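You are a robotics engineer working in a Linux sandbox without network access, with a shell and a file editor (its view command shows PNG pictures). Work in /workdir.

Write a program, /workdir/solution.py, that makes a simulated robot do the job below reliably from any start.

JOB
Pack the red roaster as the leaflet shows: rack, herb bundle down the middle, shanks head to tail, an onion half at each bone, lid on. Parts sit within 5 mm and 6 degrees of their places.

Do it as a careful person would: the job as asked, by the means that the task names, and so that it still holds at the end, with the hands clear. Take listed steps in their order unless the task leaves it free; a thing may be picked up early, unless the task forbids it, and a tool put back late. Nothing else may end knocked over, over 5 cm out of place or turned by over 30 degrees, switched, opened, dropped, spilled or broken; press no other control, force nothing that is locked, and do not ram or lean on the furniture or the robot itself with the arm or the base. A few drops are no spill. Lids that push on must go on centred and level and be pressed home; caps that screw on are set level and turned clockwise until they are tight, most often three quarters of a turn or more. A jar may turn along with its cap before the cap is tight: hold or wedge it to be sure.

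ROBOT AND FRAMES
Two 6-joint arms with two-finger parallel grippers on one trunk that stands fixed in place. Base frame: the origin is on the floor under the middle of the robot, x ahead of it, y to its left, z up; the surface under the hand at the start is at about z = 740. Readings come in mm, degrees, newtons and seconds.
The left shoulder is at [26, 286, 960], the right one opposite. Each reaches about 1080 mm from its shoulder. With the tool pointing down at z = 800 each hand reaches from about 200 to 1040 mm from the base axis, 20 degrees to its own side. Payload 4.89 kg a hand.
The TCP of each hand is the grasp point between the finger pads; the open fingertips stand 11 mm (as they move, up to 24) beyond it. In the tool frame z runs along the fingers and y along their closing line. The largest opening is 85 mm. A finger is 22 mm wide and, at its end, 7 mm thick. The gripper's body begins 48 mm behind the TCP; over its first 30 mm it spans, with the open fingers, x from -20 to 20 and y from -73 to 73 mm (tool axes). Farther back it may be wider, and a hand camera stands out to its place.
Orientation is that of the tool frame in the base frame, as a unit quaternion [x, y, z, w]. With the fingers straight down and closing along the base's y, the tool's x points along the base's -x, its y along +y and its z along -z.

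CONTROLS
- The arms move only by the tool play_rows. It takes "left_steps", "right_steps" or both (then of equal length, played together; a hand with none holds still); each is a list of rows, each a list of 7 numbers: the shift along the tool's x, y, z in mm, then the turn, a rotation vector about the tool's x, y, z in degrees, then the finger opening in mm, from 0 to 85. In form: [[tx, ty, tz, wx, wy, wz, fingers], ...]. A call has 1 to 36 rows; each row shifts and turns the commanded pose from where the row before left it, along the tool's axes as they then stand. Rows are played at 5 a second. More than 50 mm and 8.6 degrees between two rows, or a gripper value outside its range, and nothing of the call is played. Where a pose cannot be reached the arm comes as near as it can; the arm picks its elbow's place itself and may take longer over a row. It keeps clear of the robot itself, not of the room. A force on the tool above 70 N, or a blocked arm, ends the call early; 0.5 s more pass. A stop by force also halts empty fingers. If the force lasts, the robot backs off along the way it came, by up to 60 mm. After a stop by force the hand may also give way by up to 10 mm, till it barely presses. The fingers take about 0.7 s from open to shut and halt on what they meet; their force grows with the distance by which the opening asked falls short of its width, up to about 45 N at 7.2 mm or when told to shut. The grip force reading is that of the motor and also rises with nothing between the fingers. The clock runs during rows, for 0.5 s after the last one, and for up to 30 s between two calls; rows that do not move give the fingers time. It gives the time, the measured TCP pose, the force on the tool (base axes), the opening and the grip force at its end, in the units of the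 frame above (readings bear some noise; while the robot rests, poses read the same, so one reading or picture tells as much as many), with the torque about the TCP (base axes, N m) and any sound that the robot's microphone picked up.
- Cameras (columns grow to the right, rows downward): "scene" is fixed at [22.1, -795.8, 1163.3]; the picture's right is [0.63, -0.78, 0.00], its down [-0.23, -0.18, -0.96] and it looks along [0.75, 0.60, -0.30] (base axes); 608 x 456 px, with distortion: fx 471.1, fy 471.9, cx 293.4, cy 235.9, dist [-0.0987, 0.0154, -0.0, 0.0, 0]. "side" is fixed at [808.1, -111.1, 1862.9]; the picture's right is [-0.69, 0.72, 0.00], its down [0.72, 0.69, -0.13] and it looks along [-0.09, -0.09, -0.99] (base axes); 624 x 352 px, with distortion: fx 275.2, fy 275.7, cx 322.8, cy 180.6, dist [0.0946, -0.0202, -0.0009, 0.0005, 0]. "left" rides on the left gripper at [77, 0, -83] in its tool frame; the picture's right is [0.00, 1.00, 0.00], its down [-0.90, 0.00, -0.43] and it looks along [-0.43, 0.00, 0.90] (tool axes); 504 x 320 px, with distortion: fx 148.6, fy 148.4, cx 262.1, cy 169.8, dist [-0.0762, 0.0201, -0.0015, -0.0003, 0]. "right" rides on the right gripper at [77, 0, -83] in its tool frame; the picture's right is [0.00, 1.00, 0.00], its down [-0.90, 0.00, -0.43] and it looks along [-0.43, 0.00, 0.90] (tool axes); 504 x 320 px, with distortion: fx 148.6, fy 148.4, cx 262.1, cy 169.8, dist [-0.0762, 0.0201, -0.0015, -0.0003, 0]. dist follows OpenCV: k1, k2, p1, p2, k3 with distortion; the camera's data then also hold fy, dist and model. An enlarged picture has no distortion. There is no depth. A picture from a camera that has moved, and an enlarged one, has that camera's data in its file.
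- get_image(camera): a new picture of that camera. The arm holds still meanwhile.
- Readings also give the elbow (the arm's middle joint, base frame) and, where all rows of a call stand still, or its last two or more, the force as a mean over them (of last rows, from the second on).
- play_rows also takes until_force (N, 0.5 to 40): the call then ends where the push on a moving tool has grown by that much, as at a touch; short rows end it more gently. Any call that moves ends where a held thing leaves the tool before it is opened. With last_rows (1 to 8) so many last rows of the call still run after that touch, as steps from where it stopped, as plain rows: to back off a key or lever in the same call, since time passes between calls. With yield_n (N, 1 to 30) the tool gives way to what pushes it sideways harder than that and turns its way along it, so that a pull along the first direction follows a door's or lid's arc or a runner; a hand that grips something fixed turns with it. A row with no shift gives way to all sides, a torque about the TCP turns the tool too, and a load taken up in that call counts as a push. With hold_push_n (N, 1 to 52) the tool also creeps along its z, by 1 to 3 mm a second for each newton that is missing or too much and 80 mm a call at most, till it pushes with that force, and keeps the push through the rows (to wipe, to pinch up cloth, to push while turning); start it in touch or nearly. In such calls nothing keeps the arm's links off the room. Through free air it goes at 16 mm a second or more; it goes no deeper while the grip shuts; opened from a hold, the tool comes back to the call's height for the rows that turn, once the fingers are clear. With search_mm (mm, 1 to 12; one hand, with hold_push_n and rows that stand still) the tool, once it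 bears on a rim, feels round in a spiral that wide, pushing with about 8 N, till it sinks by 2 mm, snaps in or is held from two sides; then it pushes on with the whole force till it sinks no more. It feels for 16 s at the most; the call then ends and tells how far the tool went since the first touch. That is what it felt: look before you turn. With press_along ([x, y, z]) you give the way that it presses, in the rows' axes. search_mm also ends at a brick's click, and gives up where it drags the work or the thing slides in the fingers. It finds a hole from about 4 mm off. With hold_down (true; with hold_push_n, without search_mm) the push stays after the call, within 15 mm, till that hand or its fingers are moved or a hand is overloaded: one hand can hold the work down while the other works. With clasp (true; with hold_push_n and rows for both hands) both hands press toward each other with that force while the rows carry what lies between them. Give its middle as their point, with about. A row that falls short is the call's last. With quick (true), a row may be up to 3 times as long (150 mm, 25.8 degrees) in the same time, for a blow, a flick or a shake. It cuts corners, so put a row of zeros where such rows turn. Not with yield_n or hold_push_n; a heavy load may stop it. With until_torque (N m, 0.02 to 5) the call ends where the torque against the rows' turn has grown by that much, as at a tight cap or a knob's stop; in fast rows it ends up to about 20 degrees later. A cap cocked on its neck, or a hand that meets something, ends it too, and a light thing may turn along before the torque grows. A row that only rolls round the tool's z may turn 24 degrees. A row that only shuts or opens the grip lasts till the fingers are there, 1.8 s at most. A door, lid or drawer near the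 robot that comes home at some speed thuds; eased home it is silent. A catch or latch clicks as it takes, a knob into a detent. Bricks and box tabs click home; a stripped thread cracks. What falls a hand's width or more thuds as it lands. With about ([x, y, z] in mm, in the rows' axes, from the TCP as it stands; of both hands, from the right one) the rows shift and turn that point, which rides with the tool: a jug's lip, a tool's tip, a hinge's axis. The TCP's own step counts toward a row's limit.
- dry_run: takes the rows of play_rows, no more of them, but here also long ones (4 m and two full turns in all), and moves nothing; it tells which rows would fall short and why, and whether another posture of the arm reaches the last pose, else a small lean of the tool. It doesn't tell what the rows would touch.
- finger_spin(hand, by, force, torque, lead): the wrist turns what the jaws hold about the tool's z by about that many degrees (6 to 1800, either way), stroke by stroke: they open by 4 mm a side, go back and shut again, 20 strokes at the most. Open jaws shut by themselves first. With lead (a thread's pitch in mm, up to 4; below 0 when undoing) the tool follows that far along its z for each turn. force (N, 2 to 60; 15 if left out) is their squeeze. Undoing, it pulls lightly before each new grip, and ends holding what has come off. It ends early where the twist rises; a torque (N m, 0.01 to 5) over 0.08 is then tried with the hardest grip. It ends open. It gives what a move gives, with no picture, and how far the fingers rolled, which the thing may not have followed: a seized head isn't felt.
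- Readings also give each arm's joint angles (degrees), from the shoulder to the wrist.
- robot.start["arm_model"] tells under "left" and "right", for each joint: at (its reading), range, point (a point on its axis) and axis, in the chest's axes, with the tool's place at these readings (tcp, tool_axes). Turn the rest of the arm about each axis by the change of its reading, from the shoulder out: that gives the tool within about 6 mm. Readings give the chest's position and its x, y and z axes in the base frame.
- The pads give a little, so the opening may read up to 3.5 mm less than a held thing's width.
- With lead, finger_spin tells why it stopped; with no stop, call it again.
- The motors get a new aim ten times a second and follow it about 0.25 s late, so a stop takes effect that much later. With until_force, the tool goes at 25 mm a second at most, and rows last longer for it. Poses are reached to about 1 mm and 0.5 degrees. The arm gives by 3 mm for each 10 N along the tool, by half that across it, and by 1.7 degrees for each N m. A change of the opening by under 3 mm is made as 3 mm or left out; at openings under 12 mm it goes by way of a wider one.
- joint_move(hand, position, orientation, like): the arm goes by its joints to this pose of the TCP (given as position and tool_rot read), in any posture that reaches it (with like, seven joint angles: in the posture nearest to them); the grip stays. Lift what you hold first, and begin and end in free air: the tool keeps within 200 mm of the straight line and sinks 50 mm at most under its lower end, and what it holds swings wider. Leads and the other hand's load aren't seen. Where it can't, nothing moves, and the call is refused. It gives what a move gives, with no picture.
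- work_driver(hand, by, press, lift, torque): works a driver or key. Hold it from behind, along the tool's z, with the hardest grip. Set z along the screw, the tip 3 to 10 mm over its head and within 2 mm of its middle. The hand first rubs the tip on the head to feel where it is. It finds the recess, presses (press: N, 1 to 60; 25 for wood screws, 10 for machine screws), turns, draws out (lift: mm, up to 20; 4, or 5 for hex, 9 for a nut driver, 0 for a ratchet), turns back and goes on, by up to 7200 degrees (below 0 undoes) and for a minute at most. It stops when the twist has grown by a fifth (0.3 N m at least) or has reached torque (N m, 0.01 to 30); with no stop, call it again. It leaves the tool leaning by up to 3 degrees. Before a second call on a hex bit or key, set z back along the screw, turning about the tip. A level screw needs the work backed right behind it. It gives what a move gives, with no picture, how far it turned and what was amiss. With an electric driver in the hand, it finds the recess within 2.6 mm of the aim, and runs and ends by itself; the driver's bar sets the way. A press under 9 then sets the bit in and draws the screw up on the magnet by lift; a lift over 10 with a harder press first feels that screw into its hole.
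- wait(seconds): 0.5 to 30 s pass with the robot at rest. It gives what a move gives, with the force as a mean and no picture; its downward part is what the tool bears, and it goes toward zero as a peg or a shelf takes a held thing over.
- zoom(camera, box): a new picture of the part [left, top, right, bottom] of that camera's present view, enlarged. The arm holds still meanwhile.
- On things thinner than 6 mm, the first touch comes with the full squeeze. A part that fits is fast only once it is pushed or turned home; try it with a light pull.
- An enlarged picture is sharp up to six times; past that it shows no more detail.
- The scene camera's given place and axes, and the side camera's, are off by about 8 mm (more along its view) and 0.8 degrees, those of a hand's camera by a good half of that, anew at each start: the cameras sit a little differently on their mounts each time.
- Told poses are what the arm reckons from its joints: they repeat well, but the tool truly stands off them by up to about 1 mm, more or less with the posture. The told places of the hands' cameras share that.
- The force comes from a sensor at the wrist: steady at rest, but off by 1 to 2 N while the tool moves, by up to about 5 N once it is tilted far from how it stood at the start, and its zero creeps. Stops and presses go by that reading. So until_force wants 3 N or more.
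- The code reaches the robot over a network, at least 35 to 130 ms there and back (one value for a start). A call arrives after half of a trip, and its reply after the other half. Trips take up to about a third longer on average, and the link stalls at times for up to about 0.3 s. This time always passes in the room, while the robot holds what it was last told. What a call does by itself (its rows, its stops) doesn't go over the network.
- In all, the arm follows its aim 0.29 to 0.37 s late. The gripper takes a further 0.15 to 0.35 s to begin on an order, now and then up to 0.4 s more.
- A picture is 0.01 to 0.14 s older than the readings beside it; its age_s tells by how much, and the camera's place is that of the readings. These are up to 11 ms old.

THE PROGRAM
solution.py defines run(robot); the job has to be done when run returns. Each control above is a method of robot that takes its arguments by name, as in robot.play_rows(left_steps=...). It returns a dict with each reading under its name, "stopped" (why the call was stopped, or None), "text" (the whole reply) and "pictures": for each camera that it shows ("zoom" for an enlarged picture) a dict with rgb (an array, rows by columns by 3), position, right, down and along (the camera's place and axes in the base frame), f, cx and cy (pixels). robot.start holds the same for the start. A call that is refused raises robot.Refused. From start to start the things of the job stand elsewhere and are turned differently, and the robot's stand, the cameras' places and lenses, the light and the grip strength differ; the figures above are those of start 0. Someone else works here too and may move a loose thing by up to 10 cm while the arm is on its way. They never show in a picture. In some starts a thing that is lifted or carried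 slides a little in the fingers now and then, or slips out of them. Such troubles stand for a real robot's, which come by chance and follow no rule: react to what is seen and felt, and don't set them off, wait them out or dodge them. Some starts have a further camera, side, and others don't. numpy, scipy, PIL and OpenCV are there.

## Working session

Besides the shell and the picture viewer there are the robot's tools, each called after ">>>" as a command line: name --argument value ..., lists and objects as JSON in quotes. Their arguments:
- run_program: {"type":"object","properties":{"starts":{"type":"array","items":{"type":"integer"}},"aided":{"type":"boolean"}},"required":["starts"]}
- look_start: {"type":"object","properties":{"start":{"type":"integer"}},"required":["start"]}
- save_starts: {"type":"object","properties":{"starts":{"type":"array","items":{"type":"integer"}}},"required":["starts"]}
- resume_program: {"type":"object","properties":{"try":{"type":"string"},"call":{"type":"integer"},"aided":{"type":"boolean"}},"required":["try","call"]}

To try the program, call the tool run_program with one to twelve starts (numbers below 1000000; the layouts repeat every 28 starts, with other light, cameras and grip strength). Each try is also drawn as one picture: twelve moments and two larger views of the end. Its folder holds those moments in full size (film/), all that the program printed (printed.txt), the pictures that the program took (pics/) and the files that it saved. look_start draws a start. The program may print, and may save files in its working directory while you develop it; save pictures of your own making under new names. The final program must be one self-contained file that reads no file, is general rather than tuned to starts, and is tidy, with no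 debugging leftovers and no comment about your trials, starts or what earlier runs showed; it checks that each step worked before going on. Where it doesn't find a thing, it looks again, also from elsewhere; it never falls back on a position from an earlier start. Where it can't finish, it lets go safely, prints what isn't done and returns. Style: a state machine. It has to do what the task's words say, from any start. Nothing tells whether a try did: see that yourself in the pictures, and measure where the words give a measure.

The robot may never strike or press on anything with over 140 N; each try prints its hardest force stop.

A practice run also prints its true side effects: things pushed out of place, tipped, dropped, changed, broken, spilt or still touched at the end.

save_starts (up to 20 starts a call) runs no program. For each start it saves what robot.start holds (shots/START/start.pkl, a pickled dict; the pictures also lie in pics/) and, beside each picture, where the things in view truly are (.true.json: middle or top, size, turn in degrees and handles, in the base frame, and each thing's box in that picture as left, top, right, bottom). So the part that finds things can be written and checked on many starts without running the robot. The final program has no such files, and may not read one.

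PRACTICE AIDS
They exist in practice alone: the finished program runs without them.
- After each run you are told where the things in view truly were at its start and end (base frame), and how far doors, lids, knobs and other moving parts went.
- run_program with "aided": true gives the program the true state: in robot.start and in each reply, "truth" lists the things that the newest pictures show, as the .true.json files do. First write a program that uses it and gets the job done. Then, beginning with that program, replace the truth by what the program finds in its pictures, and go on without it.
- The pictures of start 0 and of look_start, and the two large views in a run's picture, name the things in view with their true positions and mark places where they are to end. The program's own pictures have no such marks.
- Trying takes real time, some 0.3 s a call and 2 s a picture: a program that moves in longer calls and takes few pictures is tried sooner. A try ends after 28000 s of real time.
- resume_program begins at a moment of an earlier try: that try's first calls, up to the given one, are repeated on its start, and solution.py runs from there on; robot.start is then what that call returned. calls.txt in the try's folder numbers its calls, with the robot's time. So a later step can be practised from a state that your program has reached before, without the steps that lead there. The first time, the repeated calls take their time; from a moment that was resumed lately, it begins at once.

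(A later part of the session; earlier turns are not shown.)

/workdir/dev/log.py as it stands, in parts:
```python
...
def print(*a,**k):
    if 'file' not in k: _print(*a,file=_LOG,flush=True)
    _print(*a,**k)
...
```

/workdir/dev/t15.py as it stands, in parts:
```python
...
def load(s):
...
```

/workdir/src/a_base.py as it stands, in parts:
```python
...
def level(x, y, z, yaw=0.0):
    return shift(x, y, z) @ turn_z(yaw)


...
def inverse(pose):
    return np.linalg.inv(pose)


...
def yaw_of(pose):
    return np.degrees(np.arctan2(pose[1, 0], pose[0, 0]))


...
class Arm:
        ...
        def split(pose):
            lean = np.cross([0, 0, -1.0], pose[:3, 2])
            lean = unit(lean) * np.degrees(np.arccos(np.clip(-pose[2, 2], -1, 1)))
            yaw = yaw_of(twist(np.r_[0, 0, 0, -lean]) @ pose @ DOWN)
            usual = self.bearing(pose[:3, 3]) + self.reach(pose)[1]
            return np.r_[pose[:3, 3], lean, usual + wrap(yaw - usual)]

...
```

```bash
cd /workdir && python3 dev/sum.py runs/016_start30 runs/016_start61 runs/016_start77 runs/016_start81 runs/015_start0 | cut -c1-260
```

```text
== runs/016_start30
 =0
c41 p19 rack m[ -0.1,-0.0,0.0 y-0.5 t0] room 12.0/12.0 R g1.00 c1.00 h1.1 =1
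c64 p25 herb m[LOST ~ -248.3,-75.7,42.0 y22.0 t0]
    The herb bundle is not where it was.
    scan(]) scan(]) scan('herb bundle ERR(0.2,-1.2,0.8 y0.0 t0)']) =1
c84 p35 herb m[ 1.5,1.6,-0.0 y-0.1 t0] room 12.0/12.0 L g0.97 c0.92 h0.1
c109 p39 herb m[ -0.4,0.1,0.0 y0.1 t0] room 12.0/12.0 R g0.95 c0.87 h-0.2 =2
c139 p46 shank m[ -0.5,-0.6,0.0 y0.5 t0] room 12.0/2.2 R g0.96
    Setback: stopped in row 7 (right hand): the held thing left the tool; the commanded pose is now the measured one
    scan('shank ERR(-1.4,-0.0,-1.1 y-0.0 t53)']) =2
c160 p53 shank m[~ -1.1,0.8,0.7 y-0.1 t53] room 12.0/12.0 R g0.98 c0.95 h1.1
c184 p57 shank m[ -0.1,1.0,0.0 y0.5 t0] room 12.0/2.2 R g0.93 c0.31 h35.1
    Setback: the shank met something over its place
    h35.2 =2
c214 p64 shank m[LOST  58.6,30.2,35.3 y16.4 t0]
    The shank is not where it was.
    scan('shank ERR(-0.7,0.2,0.9 y0.4 t0)']) =2
c226 p70 shank m[ -0.5,0.4,0.0 y0.1 t0] room 12.0/2.2 R g0.96 c0.74 h-0.2 =3
c251 p77 shank m[~ 0.5,1.0,0.2 y-0.1 t81] room 12.0/12.0 R g0.81 c0.94 h0.9
c275 p81 shank m[~ 0.1,-0.6,1.5 y-0.4 t35] room 12.0/12.0 R g0.92 c0.99 h2.6
c298 p85 shank m[ -1.0,-1.1,0.0 y-0.2 t0] room 12.0/2.2 R g0.99 c0.90 h-0.2 =4
c324 p92 onion m[ 0.1,0.4,0.0 y0.0 t0] room 12.0/1.7 R g0.79 c0.74 h-0.0 =5
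c349 p99 onion m[ -0.3,0.1,0.0 y0.0 t0] room 12.0/2.2 R g1.00 c0.76 h1.9 =6
c376 p106 lid m[ 0.0,-0.3,0.0 y-0.0 t0] room 12.0/12.0 R g1.00 h0.2 =7
    The roaster is packed.
   
END t=777 real 1365 setbacks 2 transfers 15 pics 112
== runs/016_start61
 =0
c45 p21 rack m[ -0.0,-1.2,0.0 y-0.7 t0] room 12.0/12.0 R g1.00
    Setback: stopped in row 7 (right hand): the held thing left the tool; the commanded pose is now the measured one
    scan('rack ERR(-0.3,-0.9,-0.1 y-0.2 t0)']) =0
c64 p28 rack m[ -0.2,-0.6,0.0 y-0.2 t0] room 12.0/12.0 R g1.00 c1.00 h-0.1 =1
c87 p34 herb m[ -1.0,0.4,-0.0 y0.2 t0] room 12.0/12.0 L g0.93
    Setback: the fingers met something on their way to the herb bundle
    =1
c104 p39 herb m[ -1.0,0.1,-0.0 y0.4 t0] room 12.0/12.0 L g0.91
    Setback: the fingers met something on their way to the herb bundle
    =1
c121 p44 herb m[ -1.0,0.2,-0.0 y0.3 t0] room 12.0/12.0 L g0.94
    Setback: the fingers met something on their way to the herb bundle
    =1
c138 p49 herb m[ -1.3,0.7,-0.0 y0.3 t0] room 12.0/12.0 L g0.93
    Setback: the fingers met something on their way to the herb bundle
    =1
c155 p54 herb m[ -1.1,0.6,-0.0 y0.2 t0] room 12.0/12.0 L g0.88 c0.93 h-2.4
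c178 p58 herb m[ -0.1,-1.3,-0.0 y-0.9 t0] room 12.0/12.0 R g0.96 c0.89 h-0.3 =2
c208 p65 shank m[ -0.8,-0.5,0.0 y-0.2 t0] room 12.0/2.4 R g0.98
    Setback: stopped in row 5 (right hand): the held thing left the tool; the commanded pose is now the measured one
    scan('shank ERR(-1.2,-2.9,3.0 y-0.3 t25)']) =2
c232 p72 shank m[~ -0.1,-2.2,2.0 y-0.4 t25] room 12.0/12.0 R g0.92 c0.98 h4.6
c257 p76 shank m[ 0.1,-2.0,0.0 y-0.1 t0] room 12.0/2.4 R g0.96
    Setback: stopped in row 6 (right hand): the held thing left the tool; the commanded pose is now the measured one
    scan('shank ERR(-1.0,-2.5,0.4 y0.9 t0)']) =2
c280 p83 shank m[ -0.6,-1.7,0.0 y0.4 t0] room 12.0/2.4 R g0.96
    Setback: stopped in row 6 (right hand): the held thing left the tool; the commanded pose is now the measured one
    scan('shank ERR(-0.8,-2.4,-0.2 y-0.7 t94)']) =2
c303 p90 shank m[~ -0.2,-1.8,0.7 y-0.4 t94] room 6.0/12.0 R g0.90 c0.96 h0.8
c326 p94 shank m[~ 0.6,-1.8,0.8 y0.0 t81] room 12.0/12.0 R g0.86
    Setback: stopped in row 5 (right hand): the held thing left the tool; the commanded pose is now the measured one
    scan('shank ERR(0.2,-1.4,-0.5 y-0.3 t53)']) =2
c353 p101 shank m[~ 0.6,-0.8,0.6 y0.0 t53] room 12.0/12.0 R g0.91 c0.99 h2.9
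c378 p105 shank m[ -0.1,-1.2,0.0 y0.3 t0] room 12.0/2.4 R g0.96
    Setback: stopped in row 6 (right hand): the held thing left the tool; the commanded pose is now the measured one
    scan('shank ERR(0.1,-2.1,-0.6 y0.5 t0)']) =2
c401 p112 shank m[ 0.2,-1.0,0.0 y0.2 t0] room 12.0/2.4 R g0.96
    Setback: stopped in row 7 (right hand): the held thing left the tool; the commanded pose is now the measured one
    scan('shank ERR(-0.4,-0.6,-1.1 y-0.1 t103)']) =2
c426 p119 shank m[~ 0.3,-0.4,-0.1 y-0.3 t103] room 12.0/12.0 R g0.93 c0.97 h0.7
c450 p123 shank m[~ -0.3,0.1,0.1 y-0.9 t53] room 12.0/12.0 R g0.98 c0.94 h0.3
c473 p127 shank m[ -0.1,0.1,0.0 y-0.0 t0] room 12.0/1.9 R g0.95
    Setback: stopped in row 7 (right hand): the held thing left the tool; the commanded pose is now the measured one
    scan('shank ERR(1.5,-1.9,-1.4 y0.5 t106)']) =2
c497 p134 shank m[~ 1.1,-2.0,-0.3 y0.5 t106] room 12.0/12.0 R g0.83 c0.83 h0.2
c521 p138 shank m[~ 0.9,-1.0,1.1 y0.3 t53] room 12.0/12.0 R g0.93
        SOUND ['heard: thud']
   
    Setback: stopped in row 9 (right hand): the held thing left the tool; the commanded pose is now the measured one
    scan('shank ERR(0.3,-2.5,1.1 y0.7 t0)']) =2
c546 p145 shank m[ 0.4,-2.1,0.0 y0.6 t0] room 12.0/2.4 R g0.93 c0.82 h-0.1 =3
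c574 p152 shank m[ -0.7,0.9,0.0 y-0.0 t0] room 12.0/12.0 L g0.89 c0.98 h0.1
c601 p156 shank m[ 0.2,-0.6,0.0 y-0.1 t0] room 12.0/1.9 R g0.86 c0.74 h-0.2 =4
c630 p163 onion m[~ -1.3,0.4,-0.4 y0.0 t17] room 12.0/12.0 L g0.71 c0.86 h-0.3
c653 p167 onion m[ -0.4,-0.3,0.0 y0.0 t0] room 12.0/1.7 R g0.81 c0.80 h0.1 =5
c680 p174 onion m[ -1.3,-0.2,0.0 y0.0 t0] room 12.0/12.0 L g0.88 c0.83 h0.0
c703 p178 onion m[ -0.3,-1.3,0.0 y0.0 t0] room 12.0/1.7 R g1.00 c0.75 h-0.1 =6
c730 p185 lid m[ -0.3,-1.4,-0.0 y-0.0 t0] room 12.0/12.0 R g0.97 h0.1 =7
    The roaster is packed.
   
END t=1483 real 2268 setbacks 13 transfers 30 pics 191
== runs/016_start77
 =0
c53 p25 rack m[ -0.3,-0.0,0.0 y0.2 t0] room 12.0/12.0 R g0.29
    Setback: the rack has moved
    =0
c67 p30 rack m[LOST  84.7,15.0,0.0 y0.2 t0]
    The rack is not where it was.
    scan('rack ERR(-0.8,-0.6,-0.1 y-0.2 t0)']) =0
c79 p36 rack m[ -0.2,-0.0,0.0 y-0.2 t0] room 12.0/12.0 R g1.00 c1.00 h0.3 =1
c102 p42 herb m[ -0.6,1.3,-0.0 y-0.4 t60] room 12.0/12.0 L g0.94
    Setback: the fingers met something on their way to the herb bundle
    =1
c119 p47 herb m[ -0.6,1.4,-0.0 y-0.3 t60] room 12.0/12.0 L g0.96
    Setback: the fingers met something on their way to the herb bundle
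    =1
c136 p52 herb m[ -0.9,1.4,0.0 y-0.3 t60] room 12.0/12.0 L g0.96
    Setback: the fingers met something on their way to the herb bundle
    =1
c153 p57 herb m[ -0.7,1.6,-0.0 y-0.3 t60] room 12.0/12.0 L g0.94
    Setback: the fingers met something on their way to the herb bundle
    =1
c170 p62 herb m[ -0.5,1.1,-0.0 y-0.3 t60] room 12.0/12.0 L g0.95
    Setback: the fingers met something on their way to the herb bundle
    =1
c187 p67 herb m[ -0.7,1.3,-0.0 y-0.3 t60] room 12.0/12.0 L g0.95
    Setback: the fingers met something on their way to the herb bundle
    =1
c204 p72 herb m[ -0.7,1.4,-0.0 y-0.3 t60] room 12.0/12.0 L g0.96
    Setback: the fingers met something on their way to the herb bundle
    =1
c221 p77 herb m[ -0.6,1.2,-0.0 y-0.4 t60] room 12.0/12.0 L g0.94
    Setback: the fingers met something on their way to the herb bundle
    =1
c238 p82 herb m[ -0.6,1.3,-0.0 y-0.3 t60] room 12.0/12.0 L g0.92
    Setback: the fingers met something on their way to the herb bundle
    =1
c255 p87 herb m[ -0.5,1.0,-0.0 y-0.3 t60] room 12.0/12.0 L g0.96
    Setback: the fingers met something on their way to the herb bundle
    =1
c272 p92 herb m[ -0.6,1.2,-0.0 y-0.3 t60] room 12.0/12.0 L g0.93
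    Setback: the fingers met something on their way to the herb bundle
    =1
c289 p97 herb m[ -0.6,1.4,-0.0 y-0.3 t60] room 12.0/12.0 L g0.95
    Setback: the fingers met something on their way to the herb bundle
    =1
c306 p102 herb m[ -0.7,1.5,-0.0 y-0.4 t60] room 12.0/12.0 L g0.93 c0.97 h-1.9
c331 p106 herb m[ -0.4,0.1,0.0 y0.5 t60] room 12.0/12.0 R g0.96 c0.86 h-0.1 =2
c359 p113 shank m[ -0.2,-0.4,0.0 y0.1 t0] room 12.0/1.8 R g0.99 c0.90 h-0.2 =3
c387 p120 shank m[~ -0.8,0.6,1.1 y0.5 t103] room 12.0/7.8 R g0.87
    Setback: the fingers have not closed on the shank as they should
    =3
c406 p125 shank m[~ -0.7,0.6,1.2 y0.5 t103] room 12.0/12.0 R g0.87
    Setback: the fingers have not closed on the shank as they should
    =3
c426 p130 shank m[~ -0.8,0.2,0.7 y0.5 t103] room 12.0/12.0 R g0.88
    Setback: the fingers have not closed on the shank as they should
    =3
c445 p135 shank m[~ -0.8,0.6,0.9 y0.4 t103] room 12.0/12.0 R g0.91 c0.94 h1.0
c466 p139 shank m[~ 0.7,0.6,0.8 y-1.1 t53] room 12.0/12.0 R g0.97 c0.86 h1.0
c488 p143 shank m[ 1.1,-0.4,-0.0 y0.2 t1] room 12.0/2.6 R g0.93 c0.77 h-0.1 =4
c515 p150 onion m[ -0.1,0.1,0.0 y0.0 t0] room 12.0/2.2 R g0.84 c0.86 h0.4 =5
c542 p157 onion m[ -0.1,1.7,0.0 y0.0 t0] room 12.0/12.0 L g0.81 c0.84 h0.1
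c565 p161 onion m[ 0.1,-0.6,0.0 y0.0 t0] room 12.0/1.7 R g1.00 c0.66 h0.0 =6
c592 p168 lid m[ -1.0,-0.4,0.0 y-0.3 t0] room 12.0/12.0 R g0.91 h-0.1 =7
    The roaster is packed.
   
END t=1277 real 1814 setbacks 16 transfers 28 pics 174
== runs/016_start81
 =0
c37 p17 rack m[ 1.1,2.2,0.0 y-0.8 t0] room 12.0/12.0 R g0.76 c0.53 h-0.2 =1
c60 p23 herb m[~ -0.0,-0.7,-0.1 y-1.1 t15] room 12.0/12.0 L g0.94 c0.92 h0.5
c83 p27 herb m[ 0.4,1.9,-0.0 y-0.4 t0] room 12.0/12.0 R g0.95 c0.89 h-0.3 =2
c111 p34 shank m[ -0.1,2.4,0.0 y-0.8 t0] room 12.0/1.2 R g0.98
    Setback: stopped in row 6 (right hand): the held thing left the tool; the commanded pose is now the measured one
    scan('shank ERR(-0.3,0.5,1.3 y0.5 t0)']) =2
c132 p41 shank m[ 0.6,1.4,0.0 y0.2 t0] room 12.0/1.2 R g0.98
    Setback: stopped in row 6 (right hand): the held thing left the tool; the commanded pose is now the measured one
    scan('shank ERR(-0.4,-0.1,1.8 y-0.3 t25)']) =2
c153 p48 shank m[~ -0.3,-1.5,2.5 y0.2 t25] room 5.6/12.0 L g0.88
    Setback: stopped in row 5 (left hand): the held thing left the tool; the commanded pose is now the measured one
    scan('shank ERR(-0.2,-2.2,-0.2 y0.5 t0)']) =2
c181 p55 shank m[ 0.3,-1.8,0.0 y0.1 t0] room 12.0/12.0 L g0.99 c0.97 h-0.2
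c206 p59 shank m[ 0.6,1.3,0.0 y-0.7 t0] room 12.0/1.2 R g0.96
    Setback: stopped in row 7 (right hand): the held thing left the tool; the commanded pose is now the measured one
    scan('shank ERR(1.9,2.3,-0.0 y-0.4 t144)']) =2
c228 p66 shank m[~ 1.4,2.7,0.9 y-0.6 t144] room 12.0/12.0 R g0.81
    Setback: stopped in row 7 (right hand): the held thing left the tool; the commanded pose is now the measured one
    scan('shank ERR(1.0,1.5,-0.9 y-0.3 t103)']) =2
c250 p73 shank m[~ 0.2,2.6,0.3 y0.2 t103] room 12.0/12.0 R g0.84 c0.91 h0.9
c276 p77 shank m[~ 1.3,1.3,-0.0 y-0.2 t53] room 11.4/12.0 R g0.91 c0.96 h-0.0
c298 p81 shank m[ 1.1,1.0,0.0 y-0.9 t0] room 12.0/1.3 R g0.92
    Setback: stopped in row 6 (right hand): the held thing left the tool; the commanded pose is now the measured one
    scan('shank ERR(-0.1,1.3,-1.9 y0.6 t103)']) =2
c319 p88 shank m[~ 0.7,2.4,-0.5 y-0.2 t103] room 12.0/12.0 R g0.96
    Setback: stopped in row 7 (right hand): the held thing left the tool; the commanded pose is now the measured one
    scan(]) scan('shank ERR(0.3,1.3,-0.9 y0.3 t103)']) =2
c345 p97 shank m[~ 0.4,1.8,-0.2 y-0.2 t103] room 12.0/12.0 R g0.96 c0.89 h-0.3
c366 p101 shank m[~ 1.1,1.8,-0.1 y-0.4 t53] room 7.4/12.0 R g0.89 c1.00 h2.7
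c389 p105 shank m[ 0.7,0.8,0.0 y-0.5 t0] room 12.0/1.2 R g0.92 c0.90 h0.0 =3
c416 p112 shank m[ -0.5,-2.0,0.0 y0.5 t0] room 12.0/12.0 L g0.98 c0.86 h0.3
c441 p116 shank m[ 1.4,3.4,0.0 y-0.7 t0] room 12.0/3.2 R g0.91
    Setback: stopped in row 5 (right hand): the held thing left the tool; the commanded pose is now the measured one
    scan('shank ERR(1.1,3.2,-1.0 y-0.3 t103)']) =3
c465 p123 shank m[~ -0.1,4.0,-0.1 y-0.5 t103] room 12.0/7.1 R g0.88 c0.96 h1.6
c489 p127 shank m[~ 0.2,3.3,-0.5 y-0.5 t53] room 12.0/10.1 R g0.98 c0.82
    Setback: the shank has left the hand
    scan('shank ERR(0.9,2.2,4.2 y1.2 t0)']) =3
c520 p135 shank m[ 1.7,3.7,0.0 y0.3 t0] room 12.0/2.6 R g0.93
    Setback: stopped in row 6 (right hand): the held thing left the tool; the commanded pose is now the measured one
    scan('shank ERR(1.5,2.3,-0.8 y-0.4 t103)']) =3
c545 p142 shank m[~ 1.2,3.2,-0.1 y-0.9 t103] room 12.0/8.8 R g0.89 c0.94 h2.1
c569 p146 shank m[~ 1.2,2.8,0.9 y-0.4 t53]
c573 p148 shank m[~ 0.6,-0.7,-0.7 y-0.2 t53] room 12.0/8.3 L g0.98 c0.84 h-1.2
c597 p152 shank m[ 1.4,3.6,0.0 y0.4 t0] room 12.0/2.6 R g0.89
    Setback: stopped in row 7 (right hand): the held thing left the tool; the commanded pose is now the measured one
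    scan('shank ERR(2.3,1.3,2.2 y1.8 t0)']) =3
c621 p159 shank m[ 1.6,2.2,-0.0 y-0.1 t0] room 12.0/12.0 R g0.94
    Setback: stopped in row 3 (right hand): the held thing left the tool; the commanded pose is now the measured one
    scan('shank ERR(0.5,1.1,3.6 y1.7 t0)']) =3
c644 p166 shank m[ 1.3,3.0,0.0 y-0.5 t0] room 12.0/12.0 R g0.94 c0.98 h1.0
c668 p170 shank m[ 0.8,2.8,0.0 y-0.2 t0] room 12.0/3.2 R g0.95
    Setback: stopped in row 5 (right hand): the held thing left the tool; the commanded pose is now the measured one
    scan('shank ERR(1.0,2.2,-1.9 y0.4 t0)']) =3
c692 p177 shank m[ 0.3,2.9,0.0 y0.1 t0] room 12.0/3.2 R g0.93 c0.71 h-0.0 =4
c717 p184 onion m[ -0.0,-0.8,0.0 y0.0 t0] room 12.0/12.0 L g0.87 c0.82 h0.2
c740 p188 onion m[ 0.7,2.0,-0.0 y0.0 t0] room 12.0/1.7 R g1.00 c0.76 h-0.4 =5
c767 p195 onion m[ 0.0,-0.8,0.0 y0.0 t0] room 12.0/12.0 L g0.84 c0.82 h0.0
c790 p199 onion m[ 0.4,2.4,0.0 y0.0 t0] room 12.0/2.2 R g0.83 c0.87 h3.8 =6
c818 p206 lid m[ 1.7,1.1,-0.0 y-0.8 t0] room 12.0/12.0 R g0.99 h-0.2 =7
    The roaster is packed.
   
END t=1689 real 2594 setbacks 13 transfers 33 pics 212
== runs/015_start0
 =0
c37 p17 rack m[ -0.4,0.6,0.0 y-0.5 t0] room 12.0/12.0 R g1.00 c0.96 h1.1 =1
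c60 p23 herb m[ 1.2,-0.3,-0.0 y0.2 t0] room 12.0/12.0 L g0.96 c0.93 h-0.0
c83 p27 herb m[~ 0.2,0.3,0.9 y-0.0 t0] room 12.0/12.0 R g0.94 c0.93 h-0.4
c108 p31 herb m[ 1.0,0.8,0.0 y-0.5 t0] room 12.0/12.0 R g0.95 c0.83 h-0.3 =2
c135 p38 shank m[~ -0.6,0.4,2.4 y-0.0 t0] room 7.6/12.0 R g0.92 c0.98 h1.1
c159 p42 shank m[ -0.7,-0.5,0.0 y-0.5 t0] room 12.0/2.2 R g1.00 c0.91 h-0.5 =3
c187 p49 shank m[~ -0.4,-0.1,2.3 y-0.1 t0] room 12.0/12.0 R g0.94 c0.99 h0.4
c211 p53 shank m[~ 0.2,-0.3,1.8 y0.1 t0] room 12.0/12.0 R g0.92 c0.96 h2.5
c235 p57 shank m[~ -0.3,-0.4,3.1 y-0.1 t0] room 12.0/12.0 R g0.94 c0.96 h0.1
c259 p61 shank m[~ -0.2,-0.4,2.9 y0.2 t0] room 12.0/12.0 R g0.92 c0.97 h3.5
c281 p65 shank m[~ -0.4,-0.6,2.9 y-0.5 t0] room 12.0/12.0 R g0.94 c0.99 h0.3
c303 p69 shank m[~ 0.0,-0.5,2.4 y0.1 t0] room 12.0/12.0 R g0.91 c0.97 h0.4
c327 p73 shank m[~ 0.0,-1.2,2.5 y-0.4 t0] room 12.0/12.0 R g0.92 c0.96 h-0.0
c351 p77 shank m[ -0.1,-0.7,0.0 y-0.1 t0] room 12.0/12.0 R g0.96 c0.96 h-0.1
c375 p81 shank m[~ -0.8,0.1,2.1 y-0.7 t0] room 12.0/12.0 R g0.95 c0.95 h0.0
c399 p85 shank m[~ -0.6,-0.3,3.2 y-0.2 t0] room 12.0/12.0 R g0.92 c0.96 h-0.5
c423 p89 shank m[~ -0.5,-0.1,2.1 y-0.3 t0] room 12.0/12.0 R g0.93 c0.96 h-0.7
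c444 p93 shank m[ 1.0,-1.2,0.0 y-0.1 t0] room 12.0/2.5 R g0.89 c0.74 h-1.8 =4
c472 p100 onion m[ 0.0,0.3,0.0 y0.0 t0] room 12.0/1.5 R g0.78 c0.84 h-0.1 =5
c499 p107 onion m[~ 1.6,-1.0,-0.4 y0.0 t25] room 12.0/12.0 L g1.00 c0.79 h-0.6
c522 p111 onion m[~ -0.0,1.0,1.5 y0.0 t0] room 12.0/12.0 R g0.82 c0.83 h1.8
c545 p115 onion m[~ 0.2,0.3,2.0 y0.0 t0] room 12.0/12.0 R g0.82 c0.84 h2.0
c567 p119 onion m[~ -0.7,0.9,1.6 y0.0 t0] room 12.0/12.0 R g0.81 c0.86 h2.0
c589 p123 onion m[ 0.2,0.4,0.0 y0.0 t0] room 12.0/1.7 R g1.00 c0.58 h-2.7 !onion~[-0.6,1.2,1.7 y0.0 t0] =5
c615 p130 onion room 1.1/12.0 R g0.97 c0.76 h2.0 =5
c636 p134 onion m[~ -0.5,0.8,2.2 y0.0 t0] room 12.0/12.0 R g0.82 c0.84 h2.5
c658 p138 onion m[~ -0.3,0.4,1.5 y0.0 t0] room 12.0/12.0 R g1.00 c0.82 h1.5
c680 p142 onion m[~ -0.2,0.6,1.4 y0.0 t0] room 12.0/12.0 R g0.82 c0.84 h1.4
c702 p146 onion m[~ 0.6,2.1,-0.5 y0.0 t0] room 12.0/12.0 R g0.88 c0.82 h0.7
c724 p150 onion m[~ 0.2,0.4,1.6 y0.0 t0] room 12.0/12.0 R g0.82 c0.82 h1.8
c746 p154 onion m[ 0.3,0.3,0.0 y0.0 t0] room 12.0/1.7 R g1.00 c0.69 h-2.6 !onion~[-0.5,1.1,1.2 y0.0 t0] =5
c772 p161 onion room 1.1/12.0 R g0.97 c0.79 h1.4 =5
c793 p165 onion m[~ -0.5,1.3,2.3 y0.0 t0] room 12.0/12.0 R g0.82 c0.79 h2.2
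c815 p169 onion m[~ -0.4,-0.1,1.7 y0.0 t0] room 12.0/12.0 R g0.82 c0.85 h2.1
c837 p173 onion m[ 0.8,0.3,0.0 y0.0 t0] room 12.0/1.7 R g0.79 c0.86 h-0.2 =6
c863 p180 lid m[ -1.1,0.5,0.0 y0.5 t0] room 12.0/12.0 R g0.98 h0.1 =7
    The roaster is packed.
   
END t=1837 real 3088 setbacks 0 transfers 36 pics 186
```

```bash
cd /workdir && for s in 30 61 64 76 77 81; do echo "== $s"; ls runs/016_start$s; tail -c 600 runs/016_start$s/printed.txt; done; head -c 1500 runs/016_start30/calls.txt
```

```text
== 30
calls.txt
data.pkl
film
film.png
log.txt
pics
printed.txt
solution.py
The herb bundle is not where it was.
Setback: stopped in row 7 (right hand): the held thing left the tool; the commanded pose is now the measured one
Setback: the shank met something over its place
The shank is not where it was.
The roaster is packed.
== 61
calls.txt
data.pkl
film
film.png
log.txt
pics
printed.txt
solution.py
easured one
Setback: stopped in row 5 (right hand): the held thing left the tool; the commanded pose is now the measured one
Setback: stopped in row 6 (right hand): the held thing left the tool; the commanded pose is now the measured one
Setback: stopped in row 7 (right hand): the held thing left the tool; the commanded pose is now the measured one
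Setback: stopped in row 7 (right hand): the held thing left the tool; the commanded pose is now the measured one
Setback: stopped in row 9 (right hand): the held thing left the tool; the commanded pose is now the measured one
The roaster is packed.
== 64
calls.txt
data.pkl
film
film.png
log.txt
pics
printed.txt
solution.py
Setback: stopped in row 6 (left hand): the held thing left the tool; the commanded pose is now the measured one
Setback: stopped in row 3 (left hand): the held thing left the tool; the commanded pose is now the measured one
Setback: the fingers have not closed on the herb bundle as they should
Setback: the fingers have not closed on the herb bundle as they should
The herb bundle is not where it was.
Cannot go on: no herb bundle is to be seen
Not in place: herb bundle, left shank, right shank, far onion half, near onion half, lid
== 76
calls.txt
data.pkl
film
film.png
log.txt
pics
printed.txt
solution.py
rb bundle
Setback: the herb bundle met something over its place
Setback: stopped in row 7 (right hand): the held thing left the tool; the commanded pose is now the measured one
Setback: the shank met something over its place
Setback: the shank met something over its place
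Setback: stopped in row 12 (right hand): the held thing left the tool; the commanded pose is now the measured one
Setback: stopped in row 6 (right hand): the held thing left the tool; the commanded pose is now the measured one
Setback: the shank has left the hand
Not in place: left shank, far onion half, near onion half, lid
== 77
calls.txt
data.pkl
film
film.png
log.txt
pics
printed.txt
solution.py
 met something on their way to the herb bundle
Setback: the fingers met something on their way to the herb bundle
Setback: the fingers met something on their way to the herb bundle
Setback: the fingers met something on their way to the herb bundle
Setback: the fingers met something on their way to the herb bundle
Setback: the fingers met something on their way to the herb bundle
Setback: the fingers have not closed on the shank as they should
Setback: the fingers have not closed on the shank as they should
Setback: the fingers have not closed on the shank as they should
The roaster is packed.
== 81
calls.txt
data.pkl
film
film.png
log.txt
pics
printed.txt
solution.py
 (right hand): the held thing left the tool; the commanded pose is now the measured one
Setback: the shank has left the hand
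Setback: stopped in row 6 (right hand): the held thing left the tool; the commanded pose is now the measured one
Setback: stopped in row 7 (right hand): the held thing left the tool; the commanded pose is now the measured one
Setback: stopped in row 3 (right hand): the held thing left the tool; the commanded pose is now the measured one
Setback: stopped in row 5 (right hand): the held thing left the tool; the commanded pose is now the measured one
The roaster is packed.
1 2.4 s play_rows
2 4.5 s play_rows
3 4.7 s zoom
4 6.3 s play_rows
5 6.4 s zoom
6 9.4 s play_rows
7 9.6 s zoom
8 12.6 s play_rows
9 12.7 s zoom
10 15.7 s play_rows
11 15.9 s zoom
12 18.9 s play_rows
13 19.0 s zoom
14 22.2 s play_rows
15 25.8 s play_rows
16 25.9 s zoom
17 28.9 s play_rows
18 29.0 s zoom
19 32.0 s play_rows
20 32.2 s zoom
21 35.4 s play_rows
22 35.5 s zoom
23 38.5 s play_rows
24 38.6 s zoom
25 42.7 s play_rows
26 46.4 s play_rows
27 46.5 s zoom
28 48.5 s play_rows
29 48.6 s zoom
30 54.2 s play_rows
31 54.3 s zoom
32 56.0 s play_rows
33 56.1 s zoom
34 60.6 s play_rows
35 60.7 s zoom
36 63.4 s play_rows
37 63.5 s zoom
38 69.0 s play_rows
39 69.0 s zoom
40 70.5 s play_rows
41 70.6 s zoom
42 72.2 s play_rows
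43 72.4 s zoom
44 74.2 s play_rows
45 74.3 s zoom
46 77.6 s play_rows
47 81.6 s play_rows
48 81.7 s zoom
49 87.3 s play_rows
50 89.1 s play_rows
51 91.2 s play_rows
52 93.4 s play_rows
53 93.5 s zoom
54 94.5 s play_rows
55 102.5 s play_rows
56 103.9 s play_rows
57 107.3 s play_rows
58 109.1 s play_rows
59 111.1 s play_rows
60 112.6 s play_rows
61 114.0 s play_rows
62 114.1 s zoom
63 115.5 s play_rows
64 115.6 s zoom
65 119.3 s play_rows
66 119.4 s zoom
67 121.2 s play_rows
68 121.3 s zoom
69 123.0 s play_rows
70 123.1 s zoom
71 125.8 s play_rows
72 125.9 s zoom
73 128.0 s play_rows
74 128.1 s zoom
75 129.7 s play_rows
76 129.8 s zoom
77 131.3 s play_rows
78 131.4 s zoom
79 133.2 s play_rows
80 133.3 s zoom
81 135.6 s play_rows
82 135.7 s zoom
83 137.1 s play_ro
```

```bash
cd /workdir && python3 dev/sum.py runs/016_start76 runs/016_start64 | cut -c1-240 | awk '{gsub(/scan\(\]\) /,"."); print}' | head -150; cat dev/t15.py; cat dev/t18.py; cat dev/t18.out | head -50
```

```text
== runs/016_start76
 =0
c37 p17 rack m[ 0.3,0.8,0.0 y-0.1 t0] room 12.0/12.0 R g0.66 c0.00 h0.5 =1
c60 p23 herb m[ 0.5,-0.7,-0.0 y-0.4 t0] room 12.0/12.0 L g0.96 c0.32 h-3.3
c93 p27 herb m[ 0.5,1.2,0.0 y-0.7 t0] room 12.0/12.0 R g0.95 c0.88 h-0.4 =2
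c125 p34 shank m[ 0.1,0.6,0.0 y-0.4 t0] room 12.0/1.0 R g0.87 c0.91 h-0.1 =3
c154 p41 shank m[ 2.1,-0.5,-0.0 y0.1 t0] room 12.0/12.0 L g0.93 c0.98 h-0.0
c181 p45 shank m[ 0.9,1.7,0.0 y0.0 t0] room 12.0/1.7 R g0.88
    Setback: stopped in row 6 (right hand): the held thing left the tool; the commanded pose is now the measured one
    scan('shank ERR(0.8,0.8,-1.4 y0.0 t144)']) =3
c208 p52 shank m[~ 0.4,1.2,0.2 y-1.0 t144] room 12.0/12.0 R g0.96 c0.96 h1.0
c233 p56 shank m[~ 0.8,2.2,0.1 y-0.1 t81] room 12.0/9.9 R g0.86 c0.89 h1.1
c259 p60 shank m[~ -0.5,2.1,1.0 y-0.3 t35] room 12.0/12.0 R g0.97 c0.92 h3.5
c286 p64 shank m[ 0.2,2.1,0.0 y-0.2 t0] room 12.0/1.7 R g0.89
    Setback: stopped in row 9 (right hand): the held thing left the tool; the commanded pose is now the measured one
    ..scan('shank ERR(7.1,-9.9,1.5 y-26.3 t35)']) !herb~[-0.7,-0.6,7.5 y4.1 t0] !shank~[0.3,-0.6,-0.5 y-0.8 t35] !shankLOST[11.3,-29.3,1.5 y-19.5 t35]
    Setback: the shank is not to be seen in the roaster
    ..scan('shank ERR(-4.6,-3.8,0.6 y0.5 t62)']) !shank~[0.1,-0.9,-0.4 y-0.7 t35] !shankLOST[-4.7,-4.1,0.6 y0.5 t62]
    Setback: the shank is not to be seen in the roaster
    .scan('shank ERR(-26.2,14.5,77.1 y2.8 t35)']) !shank~[0.5,-1.5,2.4 y0.5 t35] !shankLOST[-26.0,14.8,77.1 y2.9 t35]
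    Setback: the shank is not to be seen in the roaster
    ..............!shank~[0.3,-0.7,-0.8 y-0.6 t35] =2
c411 p119 shank
    Setback: no way to take the shank
    ..............!shank~[0.3,-0.4,-0.8 y-0.5 t35] =2
c475 p149 shank
    Setback: no way to take the shank
    ..............!shank~[0.2,-0.6,-0.5 y-0.5 t35] =2
c539 p179 shank
    Setback: no way to take the shank
    ..............!shank~[0.2,-0.4,-0.8 y-0.5 t35] =2
c603 p209 shank room -1.2/12.0 R g0.57
    Setback: the fingers met something on their way to the shank
    ..............!shank~[0.0,-0.4,-0.7 y-0.3 t35] =2
c674 p240 shank room -0.6/12.0 R g0.56 c0.95 h2.6 =1
c700 p244 herb room 12.0/12.0 R g0.84
    Setback: the fingers met something on their way to the herb bundle
    ..............=1
c771 p275 herb room 12.0/12.0 R g0.78
    Setback: the fingers met something on their way to the herb bundle
    ..............=1
c842 p306 herb room 12.0/12.0 R g0.83
    Setback: the fingers met something on their way to the herb bundle
    ..............=1
c913 p337 herb room 12.0/12.0 R g0.81
    Setback: the fingers met something on their way to the herb bundle
    ..............=1
c984 p368 herb room 12.0/12.0 R g0.83
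    Setback: the fingers met something on their way to the herb bundle
    ..............=1
c1055 p399 herb room 12.0/12.0 R g0.81
    Setback: the fingers met something on their way to the herb bundle
    ..............=1
c1126 p430 herb room 12.0/12.0 R g0.82
    Setback: the fingers met something on their way to the herb bundle
    ..............=1
c1197 p461 herb room 12.0/12.0 R g0.76
    Setback: the fingers met something on their way to the herb bundle
    ..............=1
c1268 p492 herb room 12.0/12.0 R g0.74
    Setback: the fingers met something on their way to the herb bundle
    ..............=1
c1339 p523 herb room 12.0/12.0 R g0.79
    Setback: the fingers met something on their way to the herb bundle
    ..............=1
c1410 p554 herb room 12.0/12.0 R g0.79 c0.87 h43.2
    Setback: the herb bundle met something over its place
    h27.7 scan('shank ERR(0.7,-0.8,0.5 y0.4 t62)']) !shank~[0.1,-0.5,0.5 y-1.1 t62] =1
c1444 p561 shank room 2.3/6.4 R g0.69 c0.94 h0.2 =1
c1471 p565 herb room 12.0/12.0 R g0.94 c0.90 h0.0 =2
c1498 p570 shank m[ 0.9,2.3,0.0 y-0.4 t0] room 5.1/2.8 R g0.89
    Setback: stopped in row 7 (right hand): the held thing left the tool; the commanded pose is now the measured one
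    scan('shank ERR(1.3,1.4,-2.5 y0.3 t0)']) =2
c1523 p577 shank m[ 0.9,1.3,0.0 y-0.0 t0] room 1.4/12.0 R g0.81 c0.93 h0.1
c1549 p581 shank m[ 0.9,1.8,0.0 y0.2 t0] room 7.5/2.8 R g0.88 c0.77 h-0.5 =3
c1579 p588 shank m[ 0.9,0.6,0.0 y0.5 t0] room 12.0/-0.9 R g0.98 c0.84 h17.0
    Setback: the shank met something over its place
    h-0.3 =3
c1615 p595 shank m[ 0.8,0.8,-0.0 y0.4 t0] room 12.0/-0.7 R g0.99 c0.50 h28.9
    Setback: the shank met something over its place
   
    Setback: stopped in row 12 (right hand): the held thing left the tool; the commanded pose is now the measured one
    scan('shank ERR(-0.5,-0.0,-2.5 y1.7 t110)']) =3
c1649 p604 shank m[~ -1.0,0.3,-1.8 y1.4 t110] room 8.2/12.0 R g0.78 c0.84 h0.0
c1674 p608 shank m[~ -0.1,0.8,2.0 y-0.6 t110]
c1678 p610 shank m[~ 0.8,-1.4,-3.3 y-0.5 t110] room 12.0/12.0 L g0.87 c0.96 h1.7
c1706 p614 shank m[~ 0.5,1.6,2.3 y-0.9 t62]
c1711 p616 shank m[~ 1.0,0.2,1.0 y-0.3 t62] room 12.0/12.0 L g0.99 c0.99 h2.1
c1739 p620 shank m[ -0.3,-0.0,0.0 y-0.3 t0] room 12.0/1.8 R g0.98
    Setback: stopped in row 6 (right hand): the held thing left the tool; the commanded pose is now the measured one
   
    Setback: the shank has left the hand
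   
    Not in place: left shank, far onion half, near onion half, lid
   
END t=2872 real 3987 setbacks 26 transfers 37 pics 623
== runs/016_start64
 =0
c37 p17 rack m[ -0.5,-0.5,0.0 y-0.2 t0] room 12.0/12.0 R g1.00 c1.00 h-0.6 =1
c60 p23 herb m[ -1.1,-0.8,0.0 y0.1 t0] room 12.0/12.0 L g0.92
    Setback: stopped in row 6 (left hand): the held thing left the tool; the commanded pose is now the measured one
    h8.0 =1
c87 p28 herb m[ -1.7,-1.2,0.0 y-0.1 t60] room 12.0/12.0 L g0.93
    Setback: stopped in row 3 (left hand): the held thing left the tool; the commanded pose is now the measured one
    ..scan('herb bundle ERR(1.5,-1.8,-5.9 y-0.4 t60)']) =1
c120 p39 herb m[ -2.1,-2.2,0.0 y-2.3 t60] room 12.0/12.0 L g0.43 c0.51 h0.5
c147 p43 herb m[ -0.0,1.7,-0.0 y0.0 t60] room 12.0/12.0 R g0.48
    Setback: the fingers have not closed on the herb bundle as they should
    =1
c167 p48 herb m[ -0.4,3.3,0.0 y-0.2 t60] room 12.0/12.0 R g0.47
    Setback: the fingers have not closed on the herb bundle as they should
    =1
c186 p53 herb m[LOST  -0.4,0.3,0.0 y-0.2 t60]
    The herb bundle is not where it was.
    ..............=1
    Cannot go on: no herb bundle is to be seen
   
    Not in place: herb bundle, left shank, right shank, far onion half, near onion half, lid
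   
END t=465 real 764 setbacks 4 transfers 8 pics 85
exec(open('/workdir/dev/t7.py').read().split("if __name__")[0])
import json
class Rb: pass
def load(s):
    rb=Rb();rb.start=pickle.load(open(f'/workdir/shots/{s}/start.pkl','rb'))
    T={}
    for f in sorted(glob.glob(f'/workdir/shots/{s}/pics/*.true.json')):
        for t in json.load(open(f))['things']: T[(t['name'],tuple(t['centre']))]=t
    th=[]
    for t in T.values():
        if t['name'] in KINDS:
            x=Thing(KINDS[t['name']],tpose(t));x.is_level=t['tilt']<2;x.tilt=t['tilt']
            if x.shape is SHANK and t['tilt']>30: x.pose=x.pose@turn_x(t['tilt'])
            th.append(x)
    return Arm(rb,'left'),Arm(rb,'right'),th
SL=[(RACK,shift(0,0,DECK)),(HERB,shift(0,0,DECK+9)),(SHANK,level(-28,41,DECK+26)),(SHANK,level(28,-41,DECK+26,180)),(ONION,shift(70,38,DECK+14)),(ONION,shift(-70,-38,DECK+14)),(LID,shift(0,0,80))]
def desc(arm,x,p,others):
    a,b=p.start@p.grip.entry.tool,p.goal@p.grip.hold.tool;h=p.grip.hold.tool@DOWN
    ra=hand_room(a,p.grip.hold.width+4,0,others)[0];rb=hand_room(b,p.grip.hold.width+4,0,others)[0]
    return f"{arm.name[0]}[x{h[0,3]:.0f} z{h[2,3]:.0f} t{tilt_of(a@DOWN):.0f}/{tilt_of(b@DOWN):.0f} s{arm.reach(a)[1]:.0f}/{arm.reach(b)[1]:.0f} c{ra:.0f}/{rb:.1f}]"
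if __name__=='__main__':
  for s in map(int,sys.argv[1:]):
    L,R,th=load(s);ro=[x for x in th if x.shape is ROASTER][0];home=[x for x in th if x.shape is RACK][0].pose.copy();home[2,3]=TABLE
    done=[];free=list(range(7));t0=time.time();print(s,end=': ')
    while free:
        sh=SL[free[0]][0];ids=[i for i in free if SL[i][0] is sh]
        x=min((x for x in th if x.shape is sh and x not in done),key=lambda x:gap(x.pose,ro.pose));others=[o for o in th if o is not x]
        print(sh.name[0].upper(),end=' ')
        for tries in range(5):
            arms=[R,L] if sh.firm or R.reach(placed(DOWN,x.pose[:3,3]))[0]>-30 else [L,R]
            for arm in arms:
                p=arm is R and x.is_level and plan_transfer(arm,x,[stance(sh,ro.pose@SL[i][1]@t) for i in ids for t in sh.turns()],others,1.0)
                if p: break
                p=plan_transfer(arm,x,[stance(sh,level(max(ro.pose[0,3]-70,home[0,3]-105),home[1,3],TABLE,y)@sh.righted(x.pose),0.005*abs(wrap(y,180))) for y in range(0,360,30)],others,0.5)
                if p: break
            if not p: print('FAIL',end=' ');break
            print(desc(arm,x,p,others),end=' ');x.pose=p.goal;x.is_level=tilt_of(p.goal)<1
            if gap(p.goal,ro.pose)<100: break
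        i=min(ids,key=lambda i:gap(ro.pose@SL[i][1],x.pose));x.pose=ro.pose@SL[i][1];free.remove(i);done.append(x)
    print('%.0fs'%(time.time()-t0))
exec(open('/workdir/dev/off.py').read())
R=level(0,0,TABLE)
others=[Thing(ROASTER,R),Thing(RACK,R@shift(0,0,DECK)),Thing(HERB,R@shift(0,0,DECK+9)),Thing(SHANK,R@level(28,-41,DECK+26,180))]
P=R@level(-28,41,DECK+26,0)
S=SHANK
def grip(along,lean,pitch,depth):
    middle=np.r_[along,S.ring(along)[1:]];axes=turn_x(lean)@turn_y(pitch)
    local=(S.points-middle)@axes[:3,:3];m=(np.abs(local[:,0])<11)&(local[:,2]>-depth);across=local[m,1]
    middle+=axes[:3,1]*(across.max()+across.min())/2
    c=[S.points[m][f(across)] for f in(np.argmax,np.argmin)]
    return pinch(middle,np.ptp(across)+1.5,depth,lean,pitch,0).hold,c
w=S.profile[:,1]**2*np.gradient(S.profile[:,0]);print('com',(w*S.profile[:,0]).sum()/w.sum())
for along in range(-38,18,3):
  for depth in(4,8):
    res=[]
    for lean in np.arange(0,46,2.5):
      for pitch in range(-30,31,6):
        j,c=grip(along,lean,pitch,depth)
        r=[hand_room(P@j.tool,j.width+4,TABLE+DECK,[o])[0] for o in others]
        res.append((min(r),lean,pitch,np.round(r,1).tolist(),np.round(c[0],0).tolist(),np.round(c[1],0).tolist()))
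    res.sort(key=lambda r:-r[0]);print(along,depth,'%.1f'%res[0][0],res[0][1:],flush=True)
com -16.28813624456395
-38 4 -1.6 (np.float64(27.5), -6, [-1.2, -1.6, 10.8, 12.0], [-29.0, 22.0, 10.0], [-29.0, -21.0, -17.0])
-38 8 -2.1 (np.float64(7.5), 30, [-2.1, -1.8, 10.6, 12.0], [-25.0, 26.0, 2.0], [-25.0, -25.0, -4.0])
-35 4 -1.3 (np.float64(22.5), 24, [-1.3, -1.2, 4.9, 11.1], [-23.0, 24.0, 9.0], [-23.0, -24.0, -11.0])
-35 8 -2.1 (np.float64(5.0), 30, [-2.1, -2.0, 8.8, 12.0], [-23.0, 27.0, 0.0], [-23.0, -25.0, -4.0])
-32 4 -0.1 (np.float64(25.0), 18, [-0.1, -0.1, 2.7, 9.1], [-23.0, 25.0, 7.0], [-23.0, -22.0, -16.0])
-32 8 -2.0 (np.float64(12.5), 30, [-2.0, -0.8, 4.4, 12.0], [-23.0, 26.0, 2.0], [-23.0, -24.0, -9.0])
-29 4 0.0 (np.float64(25.0), 12, [0.0, 1.5, 2.1, 9.6], [-23.0, 25.0, 7.0], [-23.0, -22.0, -16.0])
-29 8 -2.2 (np.float64(22.5), 0, [-2.2, -1.9, 2.8, 12.0], [-23.0, 25.0, 7.0], [-23.0, -23.0, -13.0])
-26 4 0.7 (np.float64(27.5), 0, [0.7, 1.0, 0.7, 9.8], [-23.0, 24.0, 9.0], [-23.0, -22.0, -16.0])
-26 8 -2.0 (np.float64(17.5), 18, [-2.0, 4.2, 0.6, 12.0], [-23.0, 26.0, 5.0], [-23.0, -24.0, -11.0])
-23 4 -1.1 (np.float64(25.0), -6, [-0.4, -0.4, -1.1, 12.0], [-23.0, 25.0, 7.0], [-23.0, -22.0, -16.0])
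-23 8 -1.9 (np.float64(12.5), 18, [-1.9, 5.7, -1.1, 12.0], [-23.0, 26.0, 2.0], [-23.0, -24.0, -9.0])
-20 4 -2.0 (np.float64(20.0), -24, [-1.7, -2.0, -2.0, 12.0], [-23.0, 26.0, 5.0], [-23.0, -23.0, -13.0])
-20 8 -2.1 (np.float64(5.0), -18, [-2.1, -0.3, -0.3, 12.0], [-23.0, 27.0, -2.0], [-23.0, -25.0, -7.0])
-17 4 -2.0 (np.float64(12.5), -12, [-2.0, -0.1, -1.4, 12.0], [-23.0, 26.0, 2.0], [-23.0, -24.0, -9.0])
-17 8 -2.2 (np.float64(0.0), -30, [-2.2, -1.4, 2.3, 12.0], [-23.0, 27.0, -5.0], [-23.0, -25.0, -4.0])
-14 4 -2.0 (np.float64(5.0), 18, [-2.0, 12.0, -1.6, 12.0], [-23.0, 27.0, 0.0], [-23.0, -25.0, -4.0])
-14 8 -2.1 (np.float64(10.0), -30, [-2.1, -0.3, -1.4, 12.0], [-23.0, 27.0, 0.0], [-23.0, -24.0, -9.0])
-11 4 -1.8 (np.float64(12.5), 6, [-1.8, 12.0, -1.8, 12.0], [-21.0, 26.0, 2.0], [-21.0, -24.0, -9.0])
-11 8 -2.1 (np.float64(10.0), -24, [-2.1, 0.8, -2.0, 12.0], [-23.0, 26.0, 2.0], [-23.0, -25.0, -7.0])
-8 4 -1.2 (np.float64(12.5), 0, [-1.2, 12.0, -0.9, 12.0], [-18.0, 26.0, 2.0], [-18.0, -24.0, -9.0])
-8 8 -2.1 (np.float64(5.0), 18, [-2.1, 12.0, -2.0, 12.0], [-18.0, 26.0, 0.0], [-18.0, -24.0, -6.0])
-5 4 -0.5 (np.float64(12.5), 0, [-0.5, 12.0, -0.2, 12.0], [-14.0, 25.0, 2.0], [-14.0, -23.0, -8.0])
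-5 8 -2.1 (np.float64(5.0), 6, [-2.1, 12.0, -1.0, 12.0], [-16.0, 26.0, -5.0], [-16.0, -23.0, -8.0])
-2 4 -0.0 (np.float64(12.5), 0, [-0.0, 12.0, -0.0, 12.0], [-12.0, 25.0, 2.0], [-12.0, -22.0, -8.0])
-2 8 -1.9 (np.float64(7.5), 12, [-1.9, 12.0, -1.7, 12.0], [-12.0, 25.0, 0.0], [-12.0, -23.0, -6.0])
1 4 0.7 (np.float64(12.5), 0, [1.2, 12.0, 0.7, 12.0], [-8.0, 24.0, 4.0], [-8.0, -21.0, -8.0])
1 8 -1.0 (np.float64(7.5), 0, [-1.0, 12.0, 0.3, 12.0], [-8.0, 24.0, 2.0], [-8.0, -21.0, -6.0])
4 4 1.0 (np.float64(12.5), 0, [1.6, 12.0, 1.0, 12.0], [-6.0, 23.0, 4.0], [-6.0, -20.0, -7.0])
4 8 -0.7 (np.float64(7.5), 6, [-0.7, 12.0, -0.1, 12.0], [-6.0, 24.0, 2.0], [-6.0, -20.0, -5.0])
7 4 1.7 (np.float64(12.5), 0, [3.0, 12.0, 1.7, 12.0], [-3.0, 22.0, 4.0], [-3.0, -18.0, -9.0])
7 8 -0.3 (np.float64(5.0), 6, [-0.3, 12.0, 1.7, 12.0], [-4.0, 23.0, -6.0], [-4.0, -19.0, -9.0])
10 4 1.9 (np.float64(12.5), 0, [3.3, 12.0, 1.9, 12.0], [-1.0, 21.0, 4.0], [-1.0, -18.0, -8.0])
10 8 -0.6 (np.float64(12.5), 0, [-0.6, 12.0, -0.5, 12.0], [-1.0, 21.0, 4.0], [-1.0, -18.0, -8.0])
13 4 2.7 (np.float64(12.5), 0, [3.0, 12.0, 2.7, 12.0], [3.0, 19.0, 3.0], [3.0, -17.0, -8.0])
13 8 0.2 (np.float64(12.5), 0, [0.2, 12.0, 0.5, 12.0], [3.0, 19.0, 3.0], [3.0, -17.0, -8.0])
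16 4 2.8 (np.float64(12.5), 0, [3.1, 12.0, 2.8, 12.0], [5.0, 19.0, 3.0], [5.0, -16.0, -8.0])
16 8 0.8 (np.float64(12.5), 0, [0.9, 12.0, 0.8, 12.0], [5.0, 19.0, 3.0], [5.0, -16.0, -8.0])
```

```bash
cd /workdir && cat dev/off.py | head -40; cat > dev/t19.py <<'E'
exec(open('/workdir/dev/off.py').read())
import json,glob
for s in range(28):
    T={}
    for f in sorted(glob.glob(f'/workdir/shots/{s}/pics/*.true.json')):
        for t in json.load(open(f))['things']: T[(t['name'],tuple(t['centre']))]=t
    T=list(T.values());b=[t for t in T if 'board' in t['name']][0]
    if s==0: print(b)
    B=level(*b['centre'],b['yaw']);o='%2d '%s
    for t in T:
        n=t['name']
        if n in('red roaster','roasting rack'): o+='%s(%d,%d) '%(n[-4:],*t['centre'][:2])
    o+='board(%d,%d y%d) '%(*b['centre'][:2],b['yaw'])
    for t in T:
        if t['name'] in('herb bundle','red onion half','seared lamb shank'):
            p=inverse(B)@level(*t['centre'],t['yaw']+(0 if 'shank' in t['name'] else 90))
            if t['foot_top_z'][0]<750 or t['tilt']>2: o+=' %s(%.0f,%.0f y%.0f foot%.0f t%d)'%(t['name'].split()[-2],*p[:2,3],yaw_of(p),t['foot_top_z'][0],t['tilt'])
    print(o)
E
python3 dev/t19.py
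```

```text
import sys,glob,pickle,time,os
from PIL import Image
np_=__import__('numpy');np_.set_printoptions(linewidth=170,suppress=True,precision=2)
exec(open('/workdir/src/a_base.py').read())
for n in ('b_vision','c_shapes','d_plan'):
    if os.path.exists('/workdir/src/%s.py'%n): exec(compile(open('/workdir/src/%s.py'%n).read(),n,'exec'))
class FakeArm: pass
def mkview(d,mount=None):
    a=FakeArm();a.camera=d['camera'];a.opening=d['opening'];a.mount=np.eye(4) if mount is None else mount
    v=View(d['picture'],a);v.label=d['label'];v.arm=d['arm'];v.truth=d['truth'];return v
def tr(v,name): return [t for t in v.truth if t['name']==name]
SETS=sorted(glob.glob('/workdir/runs/01[34]_*/data.pkl'))
def views(f):
    m=pickle.load(open(f.replace('data.pkl','mount.pkl'),'rb'))
    return [mkview(d,m[d['arm']]) for d in pickle.load(open(f,'rb'))]
def grid(ims,cols,size=None,out='/workdir/pics/m.png'):
    ims=[np.clip(i,0,255).astype(np.uint8) for i in ims];ims=[np.dstack([i]*3) if i.ndim==2 else i for i in ims]
    size=size or ims[0].shape[1::-1];ims=[cv2.resize(i,size,interpolation=cv2.INTER_AREA) for i in ims]
    while len(ims)%cols: ims.append(ims[0]*0)
    Image.fromarray(np.vstack([np.hstack(ims[i:i+cols]) for i in range(0,len(ims),cols)])).save(out)
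{'name': 'white prep board', 'centre': [815.0, 61.0, 746.0], 'size': [150.0, 340.0, 12.0], 'yaw': -91.0, 'tilt': 0, 'foot_top_z': [740.0, 752.0], 'box': [312, 208, 397, 298]}
 0 ster(752,-324) rack(750,-125) board(815,61 y-91)  onion(-85,18 y-97 foot739 t26)
 1 ster(720,-330) rack(751,-132) board(745,49 y-87) 
 2 ster(718,-278) rack(669,-90) board(746,100 y-88)  lamb(-133,-56 y-117 foot718 t81)Traceback (most recent call last):
  File "/workdir/dev/t19.py", line 7, in <module>
    T=list(T.values());b=[t for t in T if 'board' in t['name']][0]
                         ~~~~~~~~~~~~~~~~~~~~~~~~~~~~~~~~~~~~~~^^^
IndexError: list index out of range
```

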